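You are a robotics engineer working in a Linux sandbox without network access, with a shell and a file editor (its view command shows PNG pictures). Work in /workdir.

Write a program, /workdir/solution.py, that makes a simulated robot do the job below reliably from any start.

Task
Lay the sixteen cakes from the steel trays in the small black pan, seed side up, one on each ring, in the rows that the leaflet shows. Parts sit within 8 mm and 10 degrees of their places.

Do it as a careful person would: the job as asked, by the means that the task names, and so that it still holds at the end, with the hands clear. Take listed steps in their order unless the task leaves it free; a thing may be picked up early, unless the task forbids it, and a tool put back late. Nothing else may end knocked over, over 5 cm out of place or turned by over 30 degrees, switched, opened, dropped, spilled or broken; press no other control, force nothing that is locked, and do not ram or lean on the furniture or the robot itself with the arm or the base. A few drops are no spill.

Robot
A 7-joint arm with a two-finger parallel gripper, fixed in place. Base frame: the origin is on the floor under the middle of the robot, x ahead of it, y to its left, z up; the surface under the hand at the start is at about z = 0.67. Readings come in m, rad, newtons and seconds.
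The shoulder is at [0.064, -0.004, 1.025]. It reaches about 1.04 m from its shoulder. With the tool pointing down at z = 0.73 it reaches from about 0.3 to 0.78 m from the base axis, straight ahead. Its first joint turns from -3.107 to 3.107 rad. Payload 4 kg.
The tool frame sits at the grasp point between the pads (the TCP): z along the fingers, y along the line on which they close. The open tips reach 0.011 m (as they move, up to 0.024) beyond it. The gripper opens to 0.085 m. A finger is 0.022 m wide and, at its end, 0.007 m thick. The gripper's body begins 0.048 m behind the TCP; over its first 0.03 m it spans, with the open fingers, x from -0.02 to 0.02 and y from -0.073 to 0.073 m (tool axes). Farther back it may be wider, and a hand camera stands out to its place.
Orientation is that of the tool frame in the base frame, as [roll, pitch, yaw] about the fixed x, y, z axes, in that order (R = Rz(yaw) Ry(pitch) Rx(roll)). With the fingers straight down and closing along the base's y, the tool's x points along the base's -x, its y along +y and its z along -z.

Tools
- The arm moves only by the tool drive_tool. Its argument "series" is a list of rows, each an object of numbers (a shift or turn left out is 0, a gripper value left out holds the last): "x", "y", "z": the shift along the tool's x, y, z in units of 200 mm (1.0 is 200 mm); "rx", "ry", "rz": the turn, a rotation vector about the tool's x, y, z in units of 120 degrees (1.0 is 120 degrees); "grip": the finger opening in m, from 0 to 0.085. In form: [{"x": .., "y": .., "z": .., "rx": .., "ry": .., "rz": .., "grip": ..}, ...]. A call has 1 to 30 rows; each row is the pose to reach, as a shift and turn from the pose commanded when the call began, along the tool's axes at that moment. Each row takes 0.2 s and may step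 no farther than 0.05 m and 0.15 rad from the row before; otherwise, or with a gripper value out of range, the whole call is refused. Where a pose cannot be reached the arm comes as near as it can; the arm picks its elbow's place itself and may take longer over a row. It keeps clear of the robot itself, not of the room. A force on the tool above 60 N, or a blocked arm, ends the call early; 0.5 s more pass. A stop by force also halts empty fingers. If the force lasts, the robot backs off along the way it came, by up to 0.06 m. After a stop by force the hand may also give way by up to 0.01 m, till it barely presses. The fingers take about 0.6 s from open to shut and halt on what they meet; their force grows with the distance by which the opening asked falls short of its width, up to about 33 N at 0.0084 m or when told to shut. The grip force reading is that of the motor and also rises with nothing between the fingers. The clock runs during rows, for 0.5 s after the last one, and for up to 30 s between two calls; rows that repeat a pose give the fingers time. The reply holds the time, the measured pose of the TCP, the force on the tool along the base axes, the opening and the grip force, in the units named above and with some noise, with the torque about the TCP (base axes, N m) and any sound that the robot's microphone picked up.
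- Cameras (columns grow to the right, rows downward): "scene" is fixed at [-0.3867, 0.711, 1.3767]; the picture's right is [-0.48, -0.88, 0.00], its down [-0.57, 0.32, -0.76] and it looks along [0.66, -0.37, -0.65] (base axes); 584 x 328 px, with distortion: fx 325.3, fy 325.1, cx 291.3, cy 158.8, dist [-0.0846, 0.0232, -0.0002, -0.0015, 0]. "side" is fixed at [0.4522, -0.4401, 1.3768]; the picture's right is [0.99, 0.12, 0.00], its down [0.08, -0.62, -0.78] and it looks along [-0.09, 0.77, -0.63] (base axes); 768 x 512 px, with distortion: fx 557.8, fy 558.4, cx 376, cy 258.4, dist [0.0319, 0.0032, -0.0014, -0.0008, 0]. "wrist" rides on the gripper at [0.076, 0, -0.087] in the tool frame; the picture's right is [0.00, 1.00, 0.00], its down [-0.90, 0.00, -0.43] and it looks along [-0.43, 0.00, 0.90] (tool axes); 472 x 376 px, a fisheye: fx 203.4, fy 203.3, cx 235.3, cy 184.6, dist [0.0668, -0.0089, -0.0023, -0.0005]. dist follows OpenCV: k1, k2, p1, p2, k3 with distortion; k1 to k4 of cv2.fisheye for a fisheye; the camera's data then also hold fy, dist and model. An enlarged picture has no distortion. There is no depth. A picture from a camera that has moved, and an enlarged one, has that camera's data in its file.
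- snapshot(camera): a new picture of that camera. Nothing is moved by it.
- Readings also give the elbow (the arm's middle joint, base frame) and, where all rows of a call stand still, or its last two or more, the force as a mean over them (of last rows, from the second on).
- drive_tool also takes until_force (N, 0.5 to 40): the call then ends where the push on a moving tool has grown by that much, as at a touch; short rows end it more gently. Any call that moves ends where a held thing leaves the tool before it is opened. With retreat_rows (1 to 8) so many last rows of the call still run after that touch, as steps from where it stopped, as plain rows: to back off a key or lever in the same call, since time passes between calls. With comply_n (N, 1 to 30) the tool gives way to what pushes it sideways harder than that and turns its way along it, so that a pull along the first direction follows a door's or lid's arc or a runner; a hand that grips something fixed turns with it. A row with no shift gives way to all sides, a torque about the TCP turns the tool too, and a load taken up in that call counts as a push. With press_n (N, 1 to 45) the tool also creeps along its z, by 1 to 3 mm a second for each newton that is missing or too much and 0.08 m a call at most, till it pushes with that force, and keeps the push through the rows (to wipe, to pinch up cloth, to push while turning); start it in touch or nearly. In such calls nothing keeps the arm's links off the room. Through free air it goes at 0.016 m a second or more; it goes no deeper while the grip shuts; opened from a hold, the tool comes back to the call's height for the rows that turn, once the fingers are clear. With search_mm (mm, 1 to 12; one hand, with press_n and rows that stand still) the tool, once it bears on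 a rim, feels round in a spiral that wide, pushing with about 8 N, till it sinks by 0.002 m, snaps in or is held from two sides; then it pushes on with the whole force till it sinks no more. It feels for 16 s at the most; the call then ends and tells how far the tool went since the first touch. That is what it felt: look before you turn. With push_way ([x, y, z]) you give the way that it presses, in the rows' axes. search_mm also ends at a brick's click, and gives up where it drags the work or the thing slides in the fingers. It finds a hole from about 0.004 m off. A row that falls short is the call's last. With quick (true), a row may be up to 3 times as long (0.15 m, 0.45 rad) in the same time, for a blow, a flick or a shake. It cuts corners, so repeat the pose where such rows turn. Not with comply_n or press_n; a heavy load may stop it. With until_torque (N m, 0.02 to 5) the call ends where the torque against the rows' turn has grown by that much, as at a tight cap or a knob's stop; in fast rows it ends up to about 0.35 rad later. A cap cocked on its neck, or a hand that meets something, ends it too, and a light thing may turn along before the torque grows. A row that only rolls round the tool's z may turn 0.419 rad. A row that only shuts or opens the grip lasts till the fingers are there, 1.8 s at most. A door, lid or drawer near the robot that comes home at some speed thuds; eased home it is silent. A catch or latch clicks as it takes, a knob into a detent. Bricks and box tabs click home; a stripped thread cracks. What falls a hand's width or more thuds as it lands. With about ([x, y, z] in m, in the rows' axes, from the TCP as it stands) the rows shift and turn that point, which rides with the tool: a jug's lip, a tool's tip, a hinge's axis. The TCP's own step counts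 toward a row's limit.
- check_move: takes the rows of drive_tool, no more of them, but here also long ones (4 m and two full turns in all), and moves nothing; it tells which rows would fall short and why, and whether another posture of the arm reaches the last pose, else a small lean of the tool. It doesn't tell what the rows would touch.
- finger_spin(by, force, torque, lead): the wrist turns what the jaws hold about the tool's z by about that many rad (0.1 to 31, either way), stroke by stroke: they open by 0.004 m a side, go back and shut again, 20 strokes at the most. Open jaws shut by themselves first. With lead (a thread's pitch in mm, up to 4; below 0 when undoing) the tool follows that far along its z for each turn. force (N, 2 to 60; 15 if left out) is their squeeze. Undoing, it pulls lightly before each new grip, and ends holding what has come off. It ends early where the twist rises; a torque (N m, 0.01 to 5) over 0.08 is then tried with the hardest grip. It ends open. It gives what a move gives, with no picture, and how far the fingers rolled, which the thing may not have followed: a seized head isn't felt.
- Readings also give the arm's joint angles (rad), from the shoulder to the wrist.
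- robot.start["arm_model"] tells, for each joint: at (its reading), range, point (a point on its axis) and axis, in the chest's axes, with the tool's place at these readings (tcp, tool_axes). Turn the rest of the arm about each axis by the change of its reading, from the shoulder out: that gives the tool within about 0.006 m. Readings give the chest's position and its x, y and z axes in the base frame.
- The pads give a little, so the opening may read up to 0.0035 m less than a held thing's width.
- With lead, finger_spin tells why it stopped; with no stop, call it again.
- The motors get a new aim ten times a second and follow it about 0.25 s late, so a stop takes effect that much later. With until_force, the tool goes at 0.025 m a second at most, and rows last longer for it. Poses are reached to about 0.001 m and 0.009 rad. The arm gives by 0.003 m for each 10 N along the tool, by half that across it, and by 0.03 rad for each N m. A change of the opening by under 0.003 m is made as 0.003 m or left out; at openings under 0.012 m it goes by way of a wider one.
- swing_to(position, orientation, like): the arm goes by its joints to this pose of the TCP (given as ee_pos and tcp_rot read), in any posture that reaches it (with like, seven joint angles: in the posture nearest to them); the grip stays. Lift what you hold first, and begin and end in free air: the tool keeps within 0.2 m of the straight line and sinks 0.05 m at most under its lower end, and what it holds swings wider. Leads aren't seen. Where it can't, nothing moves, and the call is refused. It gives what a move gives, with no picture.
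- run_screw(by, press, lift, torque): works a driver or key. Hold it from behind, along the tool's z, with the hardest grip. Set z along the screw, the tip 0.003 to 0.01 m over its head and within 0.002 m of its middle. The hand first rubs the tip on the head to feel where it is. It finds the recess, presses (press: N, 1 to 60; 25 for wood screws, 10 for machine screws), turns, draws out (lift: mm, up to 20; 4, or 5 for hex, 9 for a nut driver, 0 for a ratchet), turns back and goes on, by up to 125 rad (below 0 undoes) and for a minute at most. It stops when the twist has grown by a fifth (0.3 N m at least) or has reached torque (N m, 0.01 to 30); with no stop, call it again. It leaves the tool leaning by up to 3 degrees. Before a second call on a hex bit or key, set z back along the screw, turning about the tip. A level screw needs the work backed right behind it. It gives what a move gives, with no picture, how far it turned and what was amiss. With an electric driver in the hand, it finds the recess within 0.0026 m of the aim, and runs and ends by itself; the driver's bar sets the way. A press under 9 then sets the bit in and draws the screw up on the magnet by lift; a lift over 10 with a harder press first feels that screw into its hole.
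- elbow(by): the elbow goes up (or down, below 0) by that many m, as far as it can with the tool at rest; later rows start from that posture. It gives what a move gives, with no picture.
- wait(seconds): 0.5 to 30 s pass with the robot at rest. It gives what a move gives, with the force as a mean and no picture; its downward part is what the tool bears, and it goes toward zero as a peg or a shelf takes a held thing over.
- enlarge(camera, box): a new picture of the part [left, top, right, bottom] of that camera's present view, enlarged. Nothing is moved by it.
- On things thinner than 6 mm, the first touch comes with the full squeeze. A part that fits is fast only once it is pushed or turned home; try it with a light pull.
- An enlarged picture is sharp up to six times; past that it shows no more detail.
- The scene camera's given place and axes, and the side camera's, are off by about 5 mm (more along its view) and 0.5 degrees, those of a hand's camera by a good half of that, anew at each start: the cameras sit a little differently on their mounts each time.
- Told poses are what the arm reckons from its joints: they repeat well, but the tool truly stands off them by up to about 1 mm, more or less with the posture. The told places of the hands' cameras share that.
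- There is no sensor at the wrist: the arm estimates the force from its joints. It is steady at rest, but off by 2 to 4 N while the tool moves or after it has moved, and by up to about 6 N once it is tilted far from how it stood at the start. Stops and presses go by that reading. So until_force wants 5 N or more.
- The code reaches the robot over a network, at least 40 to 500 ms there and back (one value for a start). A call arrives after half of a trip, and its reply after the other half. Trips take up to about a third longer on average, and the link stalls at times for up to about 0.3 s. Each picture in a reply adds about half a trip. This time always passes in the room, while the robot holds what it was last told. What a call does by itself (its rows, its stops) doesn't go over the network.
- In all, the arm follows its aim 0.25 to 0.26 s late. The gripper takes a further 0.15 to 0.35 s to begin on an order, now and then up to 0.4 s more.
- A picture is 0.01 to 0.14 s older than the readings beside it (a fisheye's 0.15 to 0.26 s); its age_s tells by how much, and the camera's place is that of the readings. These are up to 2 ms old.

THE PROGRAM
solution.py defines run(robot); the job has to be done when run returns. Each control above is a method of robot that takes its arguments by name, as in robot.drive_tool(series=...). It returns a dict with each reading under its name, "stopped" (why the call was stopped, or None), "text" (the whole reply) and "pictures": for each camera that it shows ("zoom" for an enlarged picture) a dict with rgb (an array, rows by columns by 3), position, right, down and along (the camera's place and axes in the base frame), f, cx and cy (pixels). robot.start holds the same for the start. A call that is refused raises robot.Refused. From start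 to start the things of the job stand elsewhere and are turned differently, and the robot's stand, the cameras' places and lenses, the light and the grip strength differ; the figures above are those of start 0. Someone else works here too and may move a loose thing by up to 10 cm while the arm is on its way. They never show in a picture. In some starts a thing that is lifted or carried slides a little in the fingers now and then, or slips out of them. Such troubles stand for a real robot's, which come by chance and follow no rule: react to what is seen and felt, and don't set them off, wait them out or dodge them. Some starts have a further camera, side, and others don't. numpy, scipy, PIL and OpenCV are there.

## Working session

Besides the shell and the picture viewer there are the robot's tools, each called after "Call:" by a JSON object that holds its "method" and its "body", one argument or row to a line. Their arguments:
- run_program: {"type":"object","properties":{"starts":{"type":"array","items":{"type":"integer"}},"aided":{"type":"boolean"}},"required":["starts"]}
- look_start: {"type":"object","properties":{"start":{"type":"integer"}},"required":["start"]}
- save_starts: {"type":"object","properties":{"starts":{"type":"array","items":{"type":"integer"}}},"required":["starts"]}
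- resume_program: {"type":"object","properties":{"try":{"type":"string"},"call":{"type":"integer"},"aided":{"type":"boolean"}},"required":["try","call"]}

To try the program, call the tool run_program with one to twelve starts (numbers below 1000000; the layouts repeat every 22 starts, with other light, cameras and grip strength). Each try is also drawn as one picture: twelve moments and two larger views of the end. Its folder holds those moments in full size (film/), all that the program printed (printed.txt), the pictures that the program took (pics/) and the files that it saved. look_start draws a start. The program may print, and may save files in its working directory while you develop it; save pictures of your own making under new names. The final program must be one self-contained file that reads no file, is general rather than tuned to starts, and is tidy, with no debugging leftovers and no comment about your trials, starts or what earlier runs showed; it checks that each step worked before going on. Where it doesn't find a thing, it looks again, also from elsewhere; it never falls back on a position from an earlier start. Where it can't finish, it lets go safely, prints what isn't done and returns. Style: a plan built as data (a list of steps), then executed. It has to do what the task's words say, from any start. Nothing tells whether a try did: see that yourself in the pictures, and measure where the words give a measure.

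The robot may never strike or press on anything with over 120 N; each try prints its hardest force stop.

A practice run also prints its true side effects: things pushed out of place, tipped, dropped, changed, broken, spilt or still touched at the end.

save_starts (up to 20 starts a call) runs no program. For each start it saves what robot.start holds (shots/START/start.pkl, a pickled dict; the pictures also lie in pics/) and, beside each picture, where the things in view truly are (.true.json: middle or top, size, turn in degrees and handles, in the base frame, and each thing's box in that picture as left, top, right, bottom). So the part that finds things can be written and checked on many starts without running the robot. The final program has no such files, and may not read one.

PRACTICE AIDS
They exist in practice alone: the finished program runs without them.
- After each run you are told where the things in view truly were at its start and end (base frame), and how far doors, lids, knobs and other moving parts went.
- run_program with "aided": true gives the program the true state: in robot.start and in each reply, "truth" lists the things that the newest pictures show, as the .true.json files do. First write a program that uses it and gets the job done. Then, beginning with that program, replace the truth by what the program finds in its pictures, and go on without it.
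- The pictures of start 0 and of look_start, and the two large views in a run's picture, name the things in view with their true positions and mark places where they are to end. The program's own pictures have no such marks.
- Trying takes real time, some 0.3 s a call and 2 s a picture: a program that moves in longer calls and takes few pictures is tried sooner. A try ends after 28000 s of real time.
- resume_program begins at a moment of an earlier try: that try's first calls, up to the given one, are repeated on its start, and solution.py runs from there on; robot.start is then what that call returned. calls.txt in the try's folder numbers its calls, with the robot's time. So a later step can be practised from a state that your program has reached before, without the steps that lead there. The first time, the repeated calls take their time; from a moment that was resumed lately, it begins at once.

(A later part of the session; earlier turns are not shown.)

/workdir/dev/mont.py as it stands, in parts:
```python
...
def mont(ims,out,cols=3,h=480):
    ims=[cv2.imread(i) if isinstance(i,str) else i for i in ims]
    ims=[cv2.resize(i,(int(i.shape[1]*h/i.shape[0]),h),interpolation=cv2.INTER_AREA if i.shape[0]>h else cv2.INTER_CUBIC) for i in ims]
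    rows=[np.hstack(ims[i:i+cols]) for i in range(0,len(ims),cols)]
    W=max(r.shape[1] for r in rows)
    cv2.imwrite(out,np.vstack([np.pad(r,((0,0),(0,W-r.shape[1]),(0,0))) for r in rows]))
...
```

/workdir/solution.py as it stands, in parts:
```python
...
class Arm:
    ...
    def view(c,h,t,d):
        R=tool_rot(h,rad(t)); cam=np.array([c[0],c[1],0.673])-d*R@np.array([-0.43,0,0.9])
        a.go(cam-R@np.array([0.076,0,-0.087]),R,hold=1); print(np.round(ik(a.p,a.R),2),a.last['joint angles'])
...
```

View /workdir/v/a.png

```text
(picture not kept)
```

```bash
cd /workdir; mkdir -p src
cat > src/a_head.py <<'E'
"""Lay sixteen sesame cakes on the rings of the black pan, seed side up, as the leaflet shows.

The hand camera finds the pan, the trays, the leaflet and the cakes. From what is seen a plan is
built as a list of steps and then executed. Each step checks its own result; when one fails, the
robot looks round and plans again. Lengths are in m, angles in rad, places in the base frame.
"""
from collections import Counter, namedtuple
from dataclasses import dataclass, field
from itertools import combinations, product

import cv2
import numpy as np
from scipy import ndimage
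from scipy.optimize import least_squares, linear_sum_assignment
from scipy.spatial.transform import Rotation

UP = np.array([0.0, 0.0, 1.0])
DEG = np.pi / 180

# The things of the job.
COUNTER_Z = 0.670
FLOOR_Z = COUNTER_Z + 0.003                 # inside the pan and the trays
CAKE_RADIUS, CAKE_HALF, CAKE_ROUNDING = 0.0265, 0.0095, 0.007
RING_RADIUS = 0.029
ROW_PITCH, COLUMN_PITCH = 0.066, 0.084
RING_GRID = np.array([((1.5 - row) * ROW_PITCH, (1.5 - column) * COLUMN_PITCH)
                      for row in range(4) for column in range(4)])      # far row first

# Finger openings.
GRIP_WIDE, GRIP_OPEN, GRIP_NARROW, GRIP_HOLD = 0.085, 0.066, 0.060, 0.045


class Trouble(Exception):
    """A step did not work; the text tells what was seen or felt."""


# ---------------------------------------------------------------- geometry

def unit(v):
    return v / np.maximum(np.linalg.norm(v, axis=-1, keepdims=True), 1e-9)


def wrap(angle):
    return (angle + np.pi) % (2 * np.pi) - np.pi


def level(heading):
    """The horizontal unit vector(s) at a heading."""
    return np.stack([np.cos(heading), np.sin(heading), np.zeros_like(heading, float)], -1)


def turn(rotvec):
    return Rotation.from_rotvec(rotvec).as_matrix()


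def lean(axis):
    """The rotation vector that takes the vertical to this axis by the shortest way."""
    return unit(np.cross(UP, axis)) * np.arccos(np.clip(axis[2], -1, 1))


def tool_rotation(heading, tilt=0.0):
    """Fingers down, camera toward the heading; a positive tilt points the fingers that way."""
    return turn(heading * UP) @ turn([0, -tilt, 0]) @ np.diag([1.0, -1.0, -1.0])


def at_height(xy, z):
    xy = np.asarray(xy)[..., :2]
    return np.concatenate([xy, np.full(xy.shape[:-1] + (1,), z)], -1)


def tip_reach(opening):
    """How far the fingertips stand beyond the TCP; they swing on their links."""
    return np.sqrt(0.05715 ** 2 - (opening / 2 - 0.005) ** 2) - 0.0318


def hand_parts(opening):
    """The hand as convex parts, each an array of corners in the tool frame."""
    def part(*slices):
        return np.array([(x, y, z) for xs, ys, z in slices for x in xs for y in ys])

    tip, half = tip_reach(opening), opening / 2
    pad, link, body = (-0.011, 0.011), (-0.014, 0.014), (-0.02, 0.02)
    finger = [
        part((pad, (half, half + 0.007), tip), (pad, (half, half + 0.014), tip - 0.038)),
        part((link, (half, half + 0.018), tip - 0.038), (link, (half, half + 0.032), tip - 0.05),
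             (body, (0.03, half + 0.032), -0.08)),
        part((body, (half, half + 0.016), tip - 0.04), (body, (0.003, 0.025), -0.078))]
    return finger + [corners * (1, -1, 1) for corners in finger] + [
        part((body, (-0.04, 0.04), -0.068), ((-0.038, 0.038), (-0.04, 0.04), -0.095)),
        part(((-0.038, 0.038), (-0.04, 0.04), -0.095), ((-0.045, 0.045), (-0.045, 0.045), -0.3)),
        part(((-0.054, -0.03), (-0.016, 0.016), -0.08), ((-0.054, -0.03), (-0.016, 0.016), -0.12)),
        part(((0.088,), (-0.014, 0.014), -0.081), ((0.064,), (-0.014, 0.014), -0.092),
             ((0.075, 0.099), (-0.014, 0.014), -0.104)),
        part(((0.04, 0.081), (-0.047, 0.047), -0.135), ((0.04, 0.075), (-0.047, 0.047), -0.165))]


def wire_points(corners, count):
    """Points along all the lines between the corners."""
    share = np.linspace(0, 1, count)[:, None]
    return np.concatenate([a + (b - a) * share for a, b in combinations(corners, 2)])


@dataclass
class Dish:
    """The pan or a tray. Its own x axis, at the heading yaw, points away from the robot."""
    centre: np.ndarray
    yaw: float

    def to_world(self, xy, z=FLOOR_Z):
        return at_height(np.asarray(xy) @ turn(self.yaw * UP)[:2, :2].T + self.centre, z)

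    def to_local(self, points):
        return (points[..., :2] - self.centre) @ turn(self.yaw * UP)[:2, :2]

E
cat > src/b_view.py <<'E'

# ---------------------------------------------------------------- pictures

class View:
    """A picture with its camera. mount corrects the camera's told place and axes."""

    def __init__(self, picture, mount=np.zeros(6)):
        self.picture = picture
        self.told_axes = np.array([picture[k] for k in ("right", "down", "along")], float).T
        self.origin, self.axes = self.placed(mount)
        self.focal = np.array([picture["f"], picture.get("fy", picture["f"])], float)
        self.middle = np.array([picture["cx"], picture["cy"]], float)
        self.model = picture.get("model")
        rgb = np.asarray(picture["rgb"], np.float32)
        red, green, blue = np.moveaxis(np.log(cv2.GaussianBlur(rgb, (0, 0), 0.6) + 6), 2, 0)
        self.light = (red + green + blue) / 3
        self.yellow = (red + green) / 2 - blue
        self.red = red - green
        self.valid = np.ones(rgb.shape[:2], np.float32)
        if self.model == "fisheye":
            rows, columns = np.indices(self.valid.shape)
            radius = np.hypot(columns - self.middle[0], rows - self.middle[1])
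            self.valid[radius > 0.48 * rgb.shape[1]] = 0

    def placed(self, mount):
        origin = np.asarray(self.picture["position"], float) + self.told_axes @ mount[:3]
        return origin, self.told_axes @ turn(mount[3:])

    def project(self, points):
        x, y, z = np.moveaxis((points - self.origin) @ self.axes, -1, 0)
        if self.model == "fisheye":
            radius = np.maximum(np.hypot(x, y), 1e-9)
            angle = np.minimum(np.arctan2(radius, z), 1.5)
            scale = angle * np.polyval([*self.picture["dist"][::-1], 1], angle ** 2) / radius
            a, b = x * scale, y * scale
        else:
            a, b = x / np.maximum(z, 1e-3), y / np.maximum(z, 1e-3)
            if self.model is not None:
                k1, k2, p1, p2, k3 = self.picture["dist"]
                r2 = np.minimum(a * a + b * b, 2.0)
                gain = np.polyval([k3, k2, k1, 1], r2)
                a, b = (a * gain + 2 * p1 * a * b + p2 * (r2 + 2 * a * a),
                        b * gain + 2 * p2 * a * b + p1 * (r2 + 2 * b * b))
        return np.stack([a, b], -1) * self.focal + self.middle

    def sample(self, points, *layers):
        """The layers' values where these points show, then whether they show at all."""
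        pixels = np.clip(self.project(points), -9, 9999).astype(np.float32)
        grid = pixels.reshape(-1, pixels.shape[-2], 2)
        values = [np.concatenate([cv2.remap(layer, grid[k:k + 30000], None, cv2.INTER_LINEAR)
                                  for k in range(0, len(grid), 30000)]).reshape(pixels.shape[:-1])
                  for layer in (*layers, self.valid)]
        return (*values[:-1], values[-1] > 0.99)

    def hide(self, points, margin):
        """Leave out the part of the picture that a convex thing covers."""
        hull = cv2.convexHull(np.clip(self.project(points), -5000, 5000).round().astype(np.int32))
        cv2.fillConvexPoly(self.valid, hull, 0)
        cv2.polylines(self.valid, [hull], True, 0, 2 * margin + 1)

    def hide_hand(self, position, rotation, opening):
        for corners in hand_parts(opening)[:7]:
            self.hide(position + wire_points(corners, 5) @ rotation.T, round(self.focal[0] / 70))

    def pixel_size(self, point):
        return np.linalg.norm(point - self.origin) / self.focal[0]


def plane_grid(centre, reach, step, z):
    """Level points round a centre, indexed [along x, along y]."""
    span = np.arange(-reach, reach + step / 2, step)
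    return at_height(np.stack(np.meshgrid(span, span, indexing="ij"), -1) + centre[:2], z)


def band_mean(values, seen, inner, outer, step):
    """Round each grid point: the mean of what is seen between two radii, and the share seen."""
    span = np.arange(-np.ceil(outer / step), np.ceil(outer / step) + 1) * step
    radius = np.hypot(*np.meshgrid(span, span))
    kernel = np.clip(np.minimum(radius - inner, outer - radius) / step + 0.5, 0, 1)
    kernel = (kernel / kernel.sum()).astype(np.float32)
    total, share = (cv2.filter2D(layer.astype(np.float32), -1, kernel,
                                 borderType=cv2.BORDER_CONSTANT) for layer in (values * seen, seen))
    return total / np.maximum(share, 0.3), share


def disc(size):
    return cv2.getStructuringElement(cv2.MORPH_ELLIPSE, (size, size))


def ring_map(view, grid, step):
    """How much each grid point looks like the middle of a printed ring (0 to 1)."""
    light, seen = view.sample(grid, view.light)
    line = np.minimum(cv2.morphologyEx(light, cv2.MORPH_BLACKHAT, disc(5)) / 0.12, 1)
    seen = cv2.erode(seen.astype(np.uint8), disc(5))
    on_ring = band_mean(line, seen, RING_RADIUS - 0.002, RING_RADIUS + 0.002, step)[0]
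    within = band_mean(line, seen, -1, RING_RADIUS - 0.006, step)[0]
    return np.clip(2 * (on_ring - 1.5 * within), 0, 1)


def cake_map(view, grid, step):
    """How much each grid point looks like the middle of a yellow, cake-sized blob (0 to 1)."""
    yellow, seen = view.sample(grid, view.yellow)
    yellow = np.clip(yellow, 0.08, 0.33)
    within, share = band_mean(yellow, seen, -1, CAKE_RADIUS - 0.002, step)
    around = band_mean(yellow, seen, CAKE_RADIUS + 0.002, CAKE_RADIUS + 0.012, step)[0]
    return np.clip((within - np.maximum(around, 0.08)) / 0.2, 0, 1) * (share > 0.5)


def ring_marks(view, pan, reach):
    """Points on the printed lines, sought this far from where the pan puts them, and their rings."""
    spokes = level(np.arange(0, 360, 10) * DEG)
    step = 0.0004
    radii = RING_RADIUS + np.arange(-reach - 0.003, reach + 0.0031, step)
    points = pan.to_world(RING_GRID)[:, None, None] + spokes[:, None] * radii[:, None]
    light, seen = view.sample(points, view.light)
    light = ndimage.gaussian_filter1d(light, 1.0, axis=2)
    depth = np.minimum(light[..., :-14], light[..., 14:]) - light[..., 7:-7]
    ring, spoke = np.nonzero(seen.all(2) & (depth.max(2) > 0.08))
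    k = depth.argmax(2)[ring, spoke] + 7
    k += np.argmin([light[ring, spoke, k + j] for j in range(-2, 3)], 0) - 2
    before, lowest, after = (light[ring, spoke, k + j] for j in (-1, 0, 1))
    shift = np.clip((before - after) / np.maximum(2 * (before + after - 2 * lowest), 1e-6), -1, 1)
    return points[ring, spoke, k] + spokes[spoke] * (shift * step)[:, None], ring

E
cat > dev/d2.py <<'E'
import sys; sys.path.insert(0,'dev')
import pickle; from mont import mont
exec(open('src/a_head.py').read()+open('src/b_view.py').read())
def mk(x,mount=np.zeros(6)):
    v=View(x['pic'],mount); r=x['read']
    v.hide_hand(np.array(r['ee_pos']),Rotation.from_euler('xyz',r['tcp_rot']).as_matrix(),r['opening']); return v
def search(v,c):
    step=0.002; g=plane_grid(c,0.4,step,FLOOR_Z); m=cv2.dilate(ring_map(v,g,step),disc(3)); best=(0,)
    pad=np.pad(m,100); n=len(m)
    for yaw in np.arctan2(c[1],c[0])+np.arange(-60,60,1.5)*DEG:
        o=np.round(Dish(np.zeros(2),yaw).to_world(RING_GRID)[:,:2]/step).astype(int)+100
        s=sum(pad[i:i+n,j:j+n] for i,j in o)/16; k=np.unravel_index(s.argmax(),s.shape)
        if s[k]>best[0]: best=(s[k],Dish(g[k][:2],yaw))
    return best
def calib(S,free=False):
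    X=[x for x in S if x['tag'] in('pan','cal')]; V=[mk(x) for x in X]
    sc,pan=search(V[0],V[0].origin); M=[]
    for v in V:
        p=search(v,pan.centre)[1]; pts,ring=ring_marks(v,p,0.003); M.append(((pts-v.origin)@v.axes,ring))
    def res(x):
        G=RING_GRID*(1+x[10:12]); C=Dish(x[6:8],x[8]).to_world(G); out=[]
        for v,(rays,ring) in zip(V,M):
            o,A=v.placed(x[:6]); d=rays@A.T; P=o+d*((FLOOR_Z+x[9]-o[2])/d[:,2:]); out.append(np.linalg.norm((P-C[ring])[:,:2],axis=1)-RING_RADIUS-x[12])
        return np.concatenate(out+[x[9:12]*(0 if free else 1e3)])*1e3
    r=least_squares(res,np.r_[np.zeros(6),pan.centre,pan.yaw,0,0,0,0],loss='soft_l1',f_scale=0.3,x_scale=0.001)
    return sc,r
if __name__=='__main__':
  out={}
  for s in (0,11,19,3,43,49,58,76):
    S=pickle.load(open(f'runs/007_start{s}/shots.pkl','rb'))
    for free in (True,False):
        sc,r=calib(S,free); x=r.x
        print(s,round(sc,2),len(r.fun),np.std(r.fun).round(2),(x[:3]*1e3).round(1),(x[3:6]/DEG).round(2),x[6:9].round(4),(x[9]*1e3).round(1),((1+x[10:12])*[66,84]).round(2),(29+x[12]*1e3).round(2))
    out[s]=x
  pickle.dump(out,open('dev/cal.pkl','wb'))
  ims=[]
  for k in (1,10,12):
    S=pickle.load(open(f'runs/007_start0/shots.pkl','rb')); v=mk(S[k],out[0][:6]); im=(255*(S[k]['pic']['rgb'][:,:,::-1]/255.)**0.6).astype(np.uint8); im[v.valid==0,2]=140; ims.append(im)
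  mont(ims,'v/a.png',3,500)
E
python3 dev/d2.py
```

```text
0 1.0 2404 0.48 [-1.2  1.3 -3.4] [-0.31 -0.04 -0.02] [0.3082 0.349  0.7866] 1.9 [66.01 84.  ] 29.19
0 1.0 2404 0.56 [-1.1  0.5 -1.5] [-0.39 -0.05  0.12] [0.3083 0.3488 0.7839] 0.0 [66. 84.] 29.18
11 1.0 2314 0.36 [-1.8  3.  -4.6] [-0.15 -0.2   0.73] [0.449  0.2798 0.7764] 1.4 [65.98 83.87] 29.15
11 1.0 2314 0.42 [-1.4  2.4 -3.4] [-0.21 -0.27  1.01] [0.4492 0.2797 0.7714] 0.0 [66. 84.] 29.18
19 1.0 2237 0.45 [ 2.4  1.6 -0.3] [-0.32 -0.08 -0.13] [ 0.4558 -0.2721 -0.7866] 0.9 [65.9  83.76] 29.12
19 1.0 2237 0.48 [2.6 1.2 0.1] [-0.36 -0.13  0.04] [ 0.4558 -0.272  -0.7898] 0.0 [66. 84.] 29.18
3 1.0 2310 0.21 [ 1.6 -1.7  3.6] [-0.05 -0.06 -0.03] [0.3435 0.4555 0.7893] 1.2 [65.96 83.87] 29.15
3 1.0 2310 0.28 [ 1.8 -2.2  4.4] [-0.1 -0.1  0.1] [0.3436 0.4554 0.7869] 0.0 [66. 84.] 29.18
43 1.0 2305 0.23 [-2.6  1.2 -4.9] [-0.47  0.34 -0.36] [0.4484 0.3503 0.788 ] 1.3 [66.12 84.06] 29.22
43 1.0 2305 0.31 [-2.5  0.8 -3.2] [-0.52  0.33 -0.24] [0.4485 0.3501 0.7859] 0.0 [66. 84.] 29.16
49 1.0 2186 0.61 [2.7 2.2 2.4] [-0.28 -0.11  0.14] [0.4493 0.2798 0.7864] 1.2 [65.91 83.81] 29.14
49 1.0 2186 0.63 [2.9 1.8 3.2] [-0.32 -0.15  0.3 ] [0.4493 0.2797 0.7833] 0.0 [66. 84.] 29.19
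58 1.0 2353 0.38 [ 0.7  5.1 -3.6] [-0.35  0.34 -1.49] [0.3432 0.3846 0.8033] 1.7 [65.95 83.85] 29.16
58 1.0 2353 0.46 [ 1.   4.3 -2.3] [-0.45  0.28 -1.22] [0.3433 0.3845 0.7985] 0.0 [66. 84.] 29.18
76 1.0 2284 0.42 [ 2.2  0.5 -2.2] [-0.58  0.1  -0.28] [0.3791 0.3493 0.7846] 1.0 [66.05 83.96] 29.19
76 1.0 2284 0.45 [ 2.4  0.2 -1.2] [-0.59  0.06 -0.11] [0.3792 0.3493 0.7816] 0.0 [66. 84.] 29.19
```

View /workdir/v/a.png

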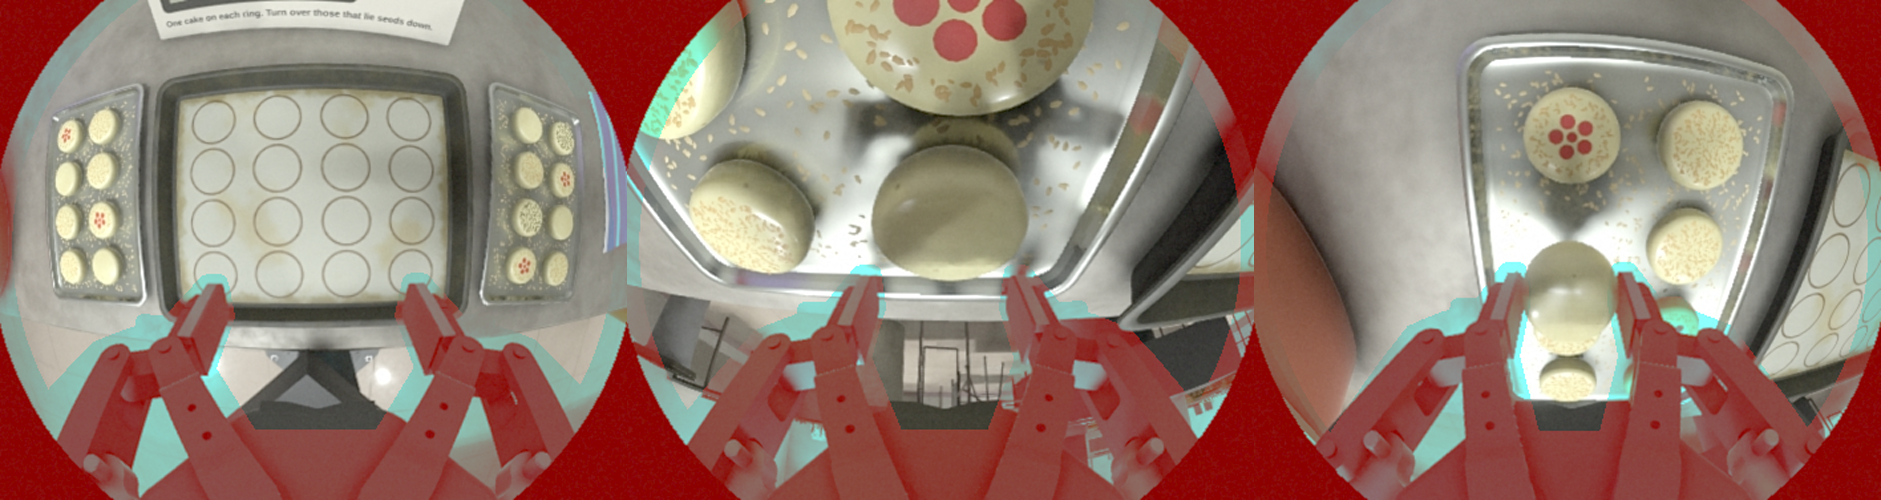

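```bash
cd /workdir; sed -i 's/part((body, (-0.04, 0.04), -0.068)/part((body, (-0.04, 0.04), -0.06)/' src/a_head.py; cat > dev/d3.py <<'E'
import sys; sys.path.insert(0,'dev')
from d2 import *
cal={s:calib(pickle.load(open(f'runs/007_start{s}/shots.pkl','rb')),True)[1].x for s in (0,11,19,3,43,49,58,76)}
pickle.dump(cal,open('dev/cal.pkl','wb'))
def rect(v,d,z,hx,hy,res=0.0005):
    X,Y=np.meshgrid(np.arange(hx,-hx,-res),np.arange(hy,-hy,-res),indexing='ij')
    uv=v.project(d.to_world(np.stack([X,Y],-1),z)).astype(np.float32)
    im=cv2.remap(v.picture['rgb'],uv,None,cv2.INTER_CUBIC)[:,:,::-1]; im=(255*(im/255.)**0.6).astype(np.uint8).copy()
    for k in range(-240,241,20):
        c=int((hy-k/1e3)/res); cv2.line(im,(c,int(hx/res)-12),(c,int(hx/res)+12),(0,0,255),1); cv2.putText(im,str(k),(c-12,int(hx/res)+26),0,0.38,(255,0,0),1)
        c=int((hx-k/1e3)/res); cv2.line(im,(int(hy/res)-12,c),(int(hy/res)+12,c),(0,0,255),1); cv2.putText(im,str(k),(int(hy/res)+14,c+4),0,0.38,(255,0,0),1)
    return im
s=3; S=pickle.load(open(f'runs/007_start{s}/shots.pkl','rb')); x=cal[s]; pan=Dish(x[6:8],x[8]); V=[mk(k,x[:6]) for k in S]
C=np.array([t['centre'] for t in S[9]['truth'] if pan.to_local(np.array(t['centre']))[1]>0]); ax=np.linalg.svd(C-C.mean(0))[2][0]; ax*=np.sign(ax[0]); tray=Dish(C.mean(0)[:2],np.arctan2(ax[1],ax[0])); print(len(C),(tray.to_local(C)*1e3).round())
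# photo-consistency of rim height
def cons(d,views,hx,hy,z):
    t=np.linspace(-0.8,0.8,30); o=np.arange(-0.008,0.012,0.0005); tot=[]
    for sx,sy in((1,0),(-1,0),(0,1),(0,-1)):
        P=np.stack(np.broadcast_arrays(sx*(hx+o)[None]+(sx==0)*hx*t[:,None],sy*(hy+o)[None]+(sy==0)*hy*t[:,None]),-1); pr=[]
        for v in views:
            l,ok=v.sample(d.to_world(P,z),v.light); ok=ok.all(1)
            if ok.sum()>8: g=np.gradient(l[ok].mean(0)); pr.append(round((o[np.argmax(g)]+(hx if sx else hy))*1e3,1))
        tot.append(pr)
    return tot
for z in (0.69,0.695,0.70,0.705): print(z,[[float(a) for a in b] for b in cons(pan,V[1:6],0.157,0.197,z)])
mont([rect(V[1],pan,0.70,0.24,0.23),rect(V[9],tray,0.685,0.2,0.14),rect(V[2],tray,0.685,0.2,0.14)],'v/a.png',3,800)
print([k['tag'] for k in S])
E
python3 dev/d3.py
```

```text
8 [[ -36.  -40.]
 [ 103.   38.]
 [-103.  -39.]
 [  34.   38.]
 [-102.   40.]
 [ 101.  -39.]
 [ -33.   40.]
 [  35.  -38.]]
0.69 [[164.5, 166.0, 165.5, 168.5], [163.5, 157.5, 158.5, 167.5, 164.5], [197.0, 196.5, 203.0], [205.0, 200.5, 204.0, 203.5, 201.5]]
0.695 [[162.0, 162.5, 162.0, 164.5], [161.0, 153.5, 154.5, 163.5, 156.5], [193.5, 193.0, 207.5], [202.0, 204.0, 201.5, 206.0, 205.0]]
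0.7 [[159.0, 159.0, 159.0, 159.0], [158.5, 149.5, 150.5, 159.0, 149.0], [190.0, 189.5, 200.0], [199.0, 197.5, 198.5, 199.0, 198.5]]
0.705 [[156.0, 155.5, 155.0, 153.5], [156.0, 154.0, 154.5, 155.0, 168.5], [207.5, 207.5, 193.0], [196.0, 192.0, 196.0, 192.0, 192.5]]
['high', 'pan', 'cal', 'cal', 'cal', 'cal', 'leaflet', 'leafletz', 'tray', 'trayz', 'low', 'low', 'held', 'low', 'tray', 'trayz', 'low', 'low', 'held', 'low']
```

View /workdir/v/a.png

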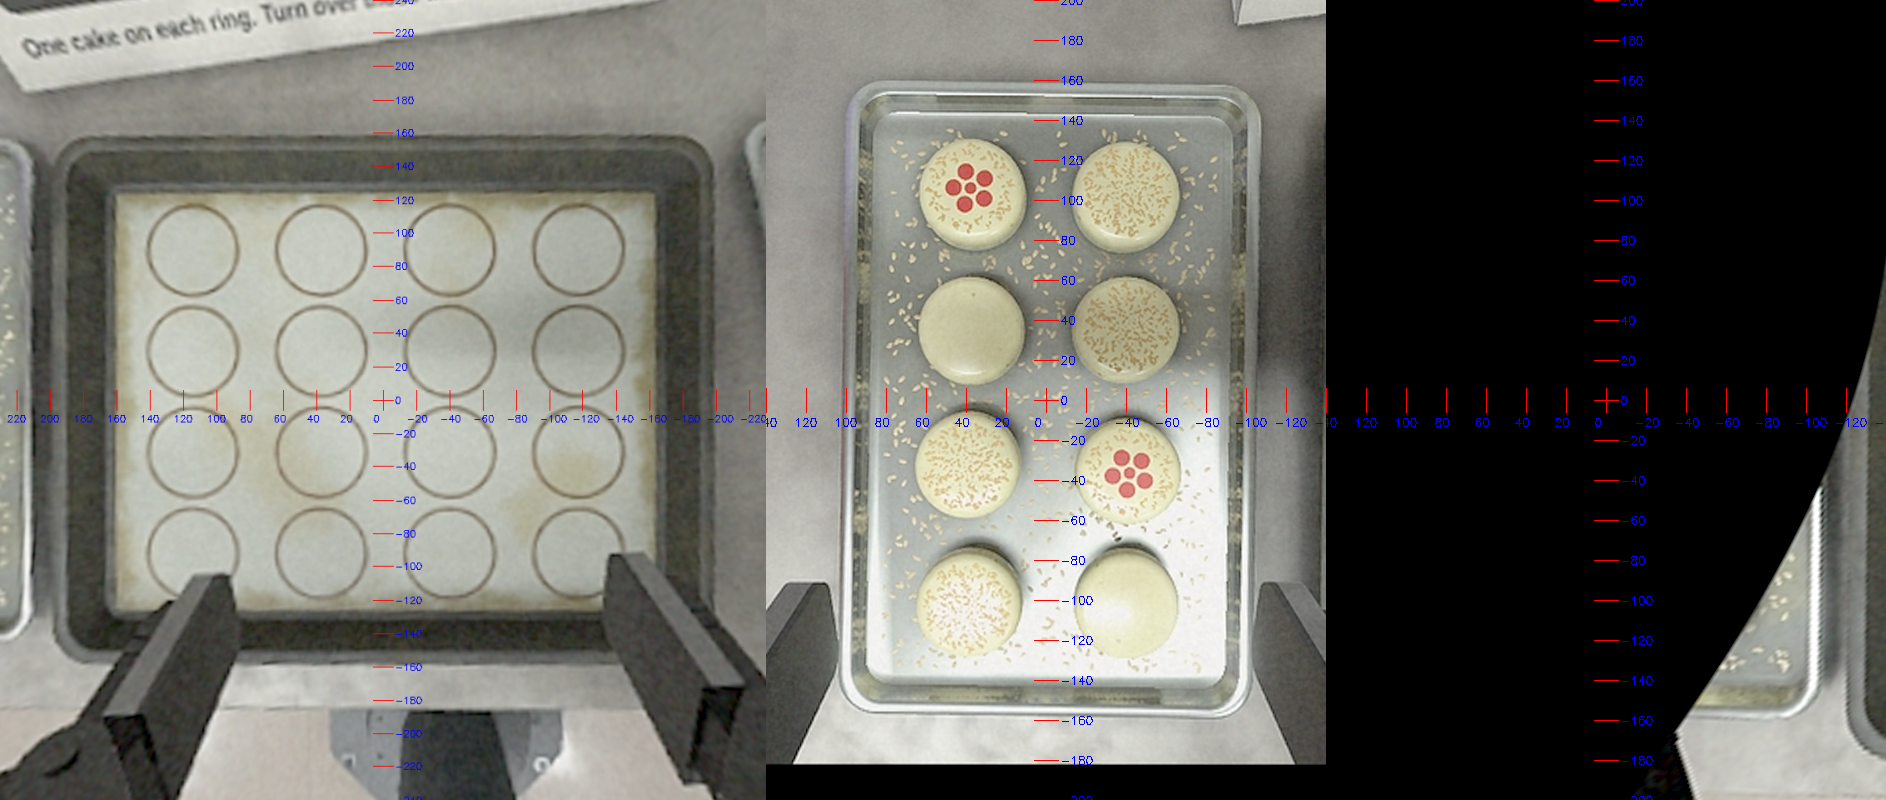

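```bash
cd /workdir; python3 - <<'E'
import re
s=open('src/b_view.py').read()
s=s.replace('''    """A picture with its camera. mount corrects the camera's told place and axes."""

    def __init__(self, picture, mount=np.zeros(6)):''','''    """A picture with its camera.

    mount corrects the camera's told place and axes; cast is how yellow grey things look in it.
    """

    def __init__(self, picture, mount=np.zeros(6), cast=None):''')
s=s.replace('''            self.valid[radius > 0.48 * rgb.shape[1]] = 0
''','''            self.valid[radius > 0.48 * rgb.shape[1]] = 0
        bright = self.light >= np.median(self.light)
        self.cast = float(np.median(self.yellow[bright])) if cast is None else cast
        self.yellow -= self.cast
''')
open('src/b_view.py','w').write(s)
E
cat > src/c_cake.py <<'E'

def dot(a, b):
    return np.sum(a * b, -1, keepdims=True)


def cake_extent(cosine):
    """How far a cake reaches from its middle in a direction with this cosine to its axis."""
    return ((CAKE_RADIUS - CAKE_ROUNDING) * np.sqrt(np.maximum(1 - cosine ** 2, 0))
            + (CAKE_HALF - CAKE_ROUNDING) * np.abs(cosine) + CAKE_ROUNDING)


def outline(view, centres, axes):
    """Points on the outlines that cakes in these poses show, and the outward directions there."""
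    centres, axes = centres[:, None], axes[:, None]
    distance = np.linalg.norm(centres - view.origin, axis=-1, keepdims=True)
    sight = (centres - view.origin) / distance
    across = unit(np.cross(axes + 1e-5, sight))
    angle = (np.arange(40)[:, None] + 0.5) * np.pi / 20
    flatness = 0.25 + 0.75 * np.abs(dot(axes, sight))
    outward = sideways = unit(np.cos(angle) * flatness * across
                              + np.sin(angle) * np.cross(sight, across))
    for _ in range(2):
        sine = np.minimum(cake_extent(dot(outward, axes)) / distance, 0.9)
        outward = sideways * np.sqrt(1 - sine ** 2) - sight * sine
    cosine = dot(outward, axes)
    points = (centres + (CAKE_RADIUS - CAKE_ROUNDING) * unit(outward - cosine * axes)
              + (CAKE_HALF - CAKE_ROUNDING) * np.clip(cosine / 0.1, -1, 1) * axes
              + CAKE_ROUNDING * outward)
    return points, outward


def outline_match(views, centres, axes, slack=0.0):
    """How well the pictures bear out cakes in these poses (0 to 1), edges within slack counting."""
    total, weight = 0.0, 0.0
    for view in views:
        points, outward = outline(view, centres, axes)
        offset = outward * max(slack, 0.001, 1.1 * view.pixel_size(centres[0]))
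        (inner, outer), light, seen = view.sample(np.stack([points - offset, points + offset]),
                                                  view.yellow, view.light)
        edge = np.tanh((inner - outer) / 0.25 + np.abs(light[0] - light[1]) / 0.6)
        seen = seen.all(0)
        total = total + (edge * np.clip((inner - 0.06) / 0.12, 0, 1) * seen).mean(1)
        weight = weight + seen.mean(1)
    return (total + 0.03) / (weight + 0.15)


def fit_pose(views, pose_of, spread, tries=120, rounds=6):
    """Search the poses pose_of(parameters), starting from zero; gives centre, axis and match."""
    random = np.random.default_rng(0)
    best, spread = np.zeros((1, len(spread))), np.array(spread, float)
    for k in range(rounds):
        scale = 0.04 ** (k / (rounds - 1))
        noise = random.normal(size=(tries, len(spread))) * spread * scale
        trials = np.vstack([best, best[np.arange(tries) % len(best)] + noise])
        match = outline_match(views, *pose_of(trials), slack=min(0.004, 0.6 * spread[0] * scale))
        best = trials[np.argsort(-match)[:max(1, tries // 25)]]
    centres, axes = pose_of(best[:1])
    return centres[0], axes[0], match.max()


def fit_flat(views, near, spread=0.005):
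    def pose_of(p):
        return at_height(near[:2] + p, FLOOR_Z + CAKE_HALF), np.tile(UP, (len(p), 1))
    return fit_pose(views, pose_of, [spread, spread], tries=75)


def face_marks(view, centre, axis):
    """Measures of the face on the side of this axis: red share, dark share, speckle."""
    step = 0.0005
    flat = plane_grid(np.zeros(2), 0.02, step, CAKE_HALF)
    light, yellow, red, seen = view.sample(centre + flat @ turn(lean(axis)).T,
                                           view.light, view.yellow, view.red)
    middle = np.linalg.norm(flat[..., :2], axis=-1) < 0.016
    if seen[middle].mean() < 0.98:
        return None
    dark = cv2.morphologyEx(light, cv2.MORPH_BLACKHAT, disc(17))
    def fine(a): return (cv2.GaussianBlur(a, (0, 0), 1.0) - cv2.GaussianBlur(a, (0, 0), 3.5))[middle]
    l, y, r = fine(light), fine(yellow), fine(red)
    return (np.mean(red[middle] > np.percentile(red[middle], 25) + 0.3), np.mean(dark[middle] > 0.4),np.percentile(dark[middle],85),
            np.median(np.abs(l)), np.median(np.abs(y)), np.corrcoef(l, y)[0, 1], -np.sum(l*y)/np.sum(l*l))

E
cat > dev/d4.py <<'E'
import sys,time; sys.path.insert(0,'dev')
import d2; from d2 import *
exec(open('src/c_cake.py').read())
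cal=pickle.load(open('dev/cal.pkl','rb')); rows=[]; F=[]; rng=np.random.default_rng(1); t0=time.time(); keep=[]
for s in cal:
    S=pickle.load(open(f'runs/007_start{s}/shots.pkl','rb')); cast=mk(S[1]).cast
    for i,x in enumerate(S):
        if x['tag'] not in('pan','tray','trayz','low'): continue
        v=mk(x,cal[s][:6]); v.yellow+=v.cast-cast
        for t in x['truth']:
            c=np.array(t['centre']); P,_=outline(v,c[None],UP[None]); vis=v.sample(P)[0].mean(); el=unit(v.origin-c)[2]
            if vis<0.7 or el<0.6 or c[2]>0.685: continue
            f,_,m=fit_flat([v],c+rng.normal(size=3)*0.003); rows.append((x['tag'],s,i,*((f-c)[:2]*1e3),m,v.pixel_size(c)*1e3))
            if x['tag']=='low': keep.append((v,c))
            k=face_marks(v,f,UP)
            if k: F.append(('p' if t['tilt']>90 else t['name'][0],v.pixel_size(c)*1e3,*k))
print(time.time()-t0,len(rows))
for tag in('pan','tray','trayz','low'):
    A=np.array([r[1:] for r in rows if r[0]==tag]); e=np.hypot(A[:,2],A[:,3])
    print(tag,len(A),'mean',A[:,2:4].mean(0).round(2),'err',np.percentile(e,[50,90,99,100]).round(1),'match',np.percentile(A[:,4],[0,2,10,50,100]).round(2))
np.set_printoptions(suppress=True,linewidth=200)
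for lo,hi in((0,0.8),(0.8,1.2),(1.2,1.8)):
    for k in 'rbgp':
        A=np.array([f[2:] for f in F if f[0]==k and lo<f[1]<=hi]); print(lo,hi,k,len(A),A.min(0).round(3),A.max(0).round(3))
for R_,r_ in((.0265,.005),(.0265,.007),(.0265,.009),(.026,.007),(.026,.009),(.027,.009)):
    CAKE_RADIUS,CAKE_ROUNDING=R_,r_; print(R_,r_,np.mean([fit_flat([v],c,0.003)[2] for v,c in keep[::2]]).round(3))
E
python3 dev/d4.py
```

```text
7.265267848968506 546
pan 126 mean [ 1.09 -0.72] err [ 4.2  7.2  9.4 11.2] match [0.49 0.51 0.59 0.68 0.75]
tray 121 mean [-0.11  0.58] err [1.3 3.  9.  9.9] match [0.25 0.31 0.38 0.65 0.75]
trayz 109 mean [ 0.28 -0.43] err [1.2 2.  2.8 3.5] match [0.3  0.34 0.51 0.7  0.8 ]
low 190 mean [-0.19 -0.34] err [1.3 3.2 5.4 5.8] match [0.34 0.39 0.47 0.64 0.82]
0 0.8 r 26 [ 0.264  0.057  0.34   0.049  0.022 -0.985  0.308] [ 0.381  0.306  0.678  0.113  0.051 -0.941  0.689]
0 0.8 b 7 [ 0.     0.061  0.306  0.063  0.008 -0.854  0.095] [ 0.     0.241  0.549  0.122  0.015 -0.649  0.173]
0 0.8 g 31 [ 0.     0.     0.029  0.006  0.01  -0.993  0.044] [ 0.     0.001  0.191  0.045  0.033 -0.155  2.49 ]
0 0.8 p 27 [ 0.     0.     0.001  0.002  0.002 -0.938  0.153] [ 0.     0.     0.023  0.011  0.004 -0.378  0.87 ]
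0.8 1.2 r 28 [ 0.272  0.115  0.354  0.055  0.028 -0.988  0.346] [ 0.382  0.305  0.704  0.113  0.058 -0.973  0.605]
0.8 1.2 b 19 [ 0.     0.027  0.246  0.049  0.008 -0.954  0.074] [ 0.     0.319  0.627  0.13   0.033 -0.616  0.305]
0.8 1.2 g 57 [ 0.     0.     0.025  0.006  0.007 -0.991  0.419] [ 0.     0.     0.176  0.038  0.026 -0.91   2.094]
0.8 1.2 p 39 [ 0.     0.     0.002  0.001  0.001 -0.955  0.351] [ 0.     0.     0.019  0.005  0.004 -0.342  2.435]
1.2 1.8 r 37 [ 0.172  0.002  0.193  0.028  0.012 -0.998  0.344] [ 0.38   0.194  0.5    0.074  0.042 -0.977  0.654]
1.2 1.8 b 30 [ 0.     0.     0.118  0.02   0.005 -0.974  0.095] [ 0.     0.031  0.261  0.049  0.019 -0.645  0.411]
1.2 1.8 g 46 [ 0.     0.     0.006  0.003  0.004 -0.989  0.498] [ 0.     0.     0.08   0.017  0.012 -0.863  2.309]
1.2 1.8 p 39 [ 0.     0.     0.001  0.001  0.001 -0.941  0.284] [ 0.     0.     0.013  0.004  0.003 -0.481  2.04 ]
0.0265 0.005 0.586
0.0265 0.007 0.624
0.0265 0.009 0.616
0.026 0.007 0.622
0.026 0.009 0.575
0.027 0.009 0.616
```

```bash
cd /workdir; cat > dev/d5.py <<'E'
import sys,time; sys.path.insert(0,'dev')
from d2 import *
exec(open('src/c_cake.py').read())
cal=pickle.load(open('dev/cal.pkl','rb')); np.set_printoptions(suppress=True,linewidth=200); ims=[]
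for s in cal:
    S=pickle.load(open(f'runs/007_start{s}/shots.pkl','rb')); x0=cal[s]; pan=Dish(x0[6:8],x0[8])
    V=[mk(x,x0[:6]) for x in S if x['tag'] in('pan','cal')]; M=[]
    for v in V:
        pts,ring=ring_marks(v,pan,0.003); M.append((unit((pts-v.origin)@v.axes),ring))
    def res(x,free):
        x=x*free; C=Dish(x[6:8],x[8]).to_world(RING_GRID); out=[]
        for v,(rays,ring) in zip(V,M):
            th=np.arccos(rays[:,2:]); ab=unit(rays[:,:2])*th; ab=ab*(1+x[10]+x[11]*th**2)*[1,1+x[14]]+x[12:14]; th=np.linalg.norm(ab,axis=1,keepdims=True); r=np.hstack([unit(ab)*np.sin(th),np.cos(th)])
            o,A=v.placed(x[:6]); d=r@A.T; P=o+d*((FLOOR_Z+x[9]-o[2])/d[:,2:]); out.append(np.linalg.norm((P-C[ring])[:,:2],axis=1)-0.0292)
        return np.concatenate(out)*1e3
    for n in (10,12,15):
        free=(np.arange(15)<n)*1.; r=least_squares(lambda x:res(np.r_[x,np.zeros(15-n)],free),np.r_[x0[:10],np.zeros(5)][:n],loss='soft_l1',f_scale=0.3,x_scale=0.001); x=r.x
        print(s,n,np.std(r.fun).round(2),(x[:3]*1e3).round(1),(x[3:6]/DEG).round(2),(x[8]/DEG).round(2),(x[9]*1e3).round(1),x[10:].round(4))
    if s in(0,43):
      for i in (1,11):
        v=mk(S[i],x0[:6]); im=cv2.resize(S[i]['pic']['rgb'][:,:,::-1],None,fx=2,fy=2,interpolation=cv2.INTER_CUBIC)
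        for t in S[i]['truth']:
            for p in v.project(outline(v,np.array([t['centre']]),UP[None])[0][0]): cv2.circle(im,tuple(np.round(p*2+.5).astype(int).tolist()),1,(255,0,255),-1)
        ims.append(im[:560])
mont(ims,'v/a.png',2,560)
E
python3 dev/d5.py
```

```text
0 10 0.23 [-1.3  1.2 -3.4] [-0.33 -0.02 -0.03] 45.09 1.9 []
0 12 0.22 [-1.3  1.2 -3.9] [-0.33 -0.02 -0.05] 45.11 1.8 [-0.0027  0.0022]
0 15 0.22 [-1.3  1.2 -3.9] [-0.24 -0.21 -0.05] 45.1 1.8 [-0.0028  0.0022  0.0034  0.0016  0.0003]
11 10 0.22 [-1.7  3.  -4.8] [-0.16 -0.2   0.77] 44.44 1.3 []
11 12 0.21 [-1.7  2.9 -5.2] [-0.17 -0.23  0.84] 44.37 1.2 [-0.0026  0.0031]
11 15 0.21 [-1.7  2.8 -5.2] [-0.01 -0.33  0.83] 44.38 1.3 [-0.0026  0.003   0.002   0.0029  0.0004]
19 10 0.24 [ 2.6  1.5 -0.8] [-0.33 -0.13 -0.03] -45.18 0.9 []
19 12 0.23 [ 2.7  1.5 -1.5] [-0.34 -0.15  0.04] -45.25 0.8 [-0.0033  0.0022]
19 15 0.23 [ 2.7  1.4 -1.4] [-0.08 -0.07  0.01] -45.22 0.8 [-0.0033  0.0023 -0.0013  0.0049  0.0005]
3 10 0.23 [ 1.7 -1.8  3.3] [-0.06 -0.1   0.03] 45.15 1.2 []
3 12 0.22 [ 1.7 -1.9  3.8] [-0.08 -0.1   0.06] 45.12 1.2 [0.0008 0.0026]
3 15 0.22 [ 1.7 -1.9  3.8] [ 0.06 -0.24  0.07] 45.11 1.2 [0.0005 0.0025 0.0025 0.0024 0.0005]
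43 10 0.24 [-2.6  1.2 -4.6] [-0.47  0.35 -0.38] 45.17 1.3 []
43 12 0.23 [-2.6  1.2 -5. ] [-0.48  0.35 -0.37] 45.16 1.1 [-0.003   0.0032]
43 15 0.23 [-2.6  1.1 -4.9] [-0.31  0.22 -0.37] 45.15 1.2 [-0.003   0.0032  0.0022  0.0031  0.0003]
49 10 0.25 [2.9 2.2 2. ] [-0.29 -0.17  0.29] 44.9 1.3 []
49 12 0.25 [3.  2.1 1.3] [-0.3  -0.19  0.34] 44.85 1.2 [-0.0033  0.0021]
49 15 0.24 [3.1 1.9 1.4] [0.13 0.05 0.33] 44.87 1.2 [-0.0031  0.0021 -0.0042  0.008   0.0004]
58 10 0.35 [ 0.7  5.  -4. ] [-0.37  0.36 -1.46] 46.01 1.8 []
58 12 0.35 [ 0.7  5.  -3.7] [-0.39  0.36 -1.45] 45.99 1.7 [0.0004 0.002 ]
58 15 0.35 [ 0.7  4.9 -3.7] [-0.25  0.36 -1.45] 46.0 1.8 [ 0.      0.002  -0.0001  0.0025  0.0007]
76 10 0.21 [ 2.3  0.5 -2.2] [-0.57  0.09 -0.24] 44.92 0.9 []
76 12 0.2 [ 2.4  0.4 -2.8] [-0.59  0.06 -0.15] 44.83 0.8 [-0.0036  0.0037]
76 15 0.2 [ 2.3  0.3 -2.8] [-0.43 -0.   -0.16] 44.84 0.8 [-0.0035  0.0037  0.0013  0.0031  0.0002]
```

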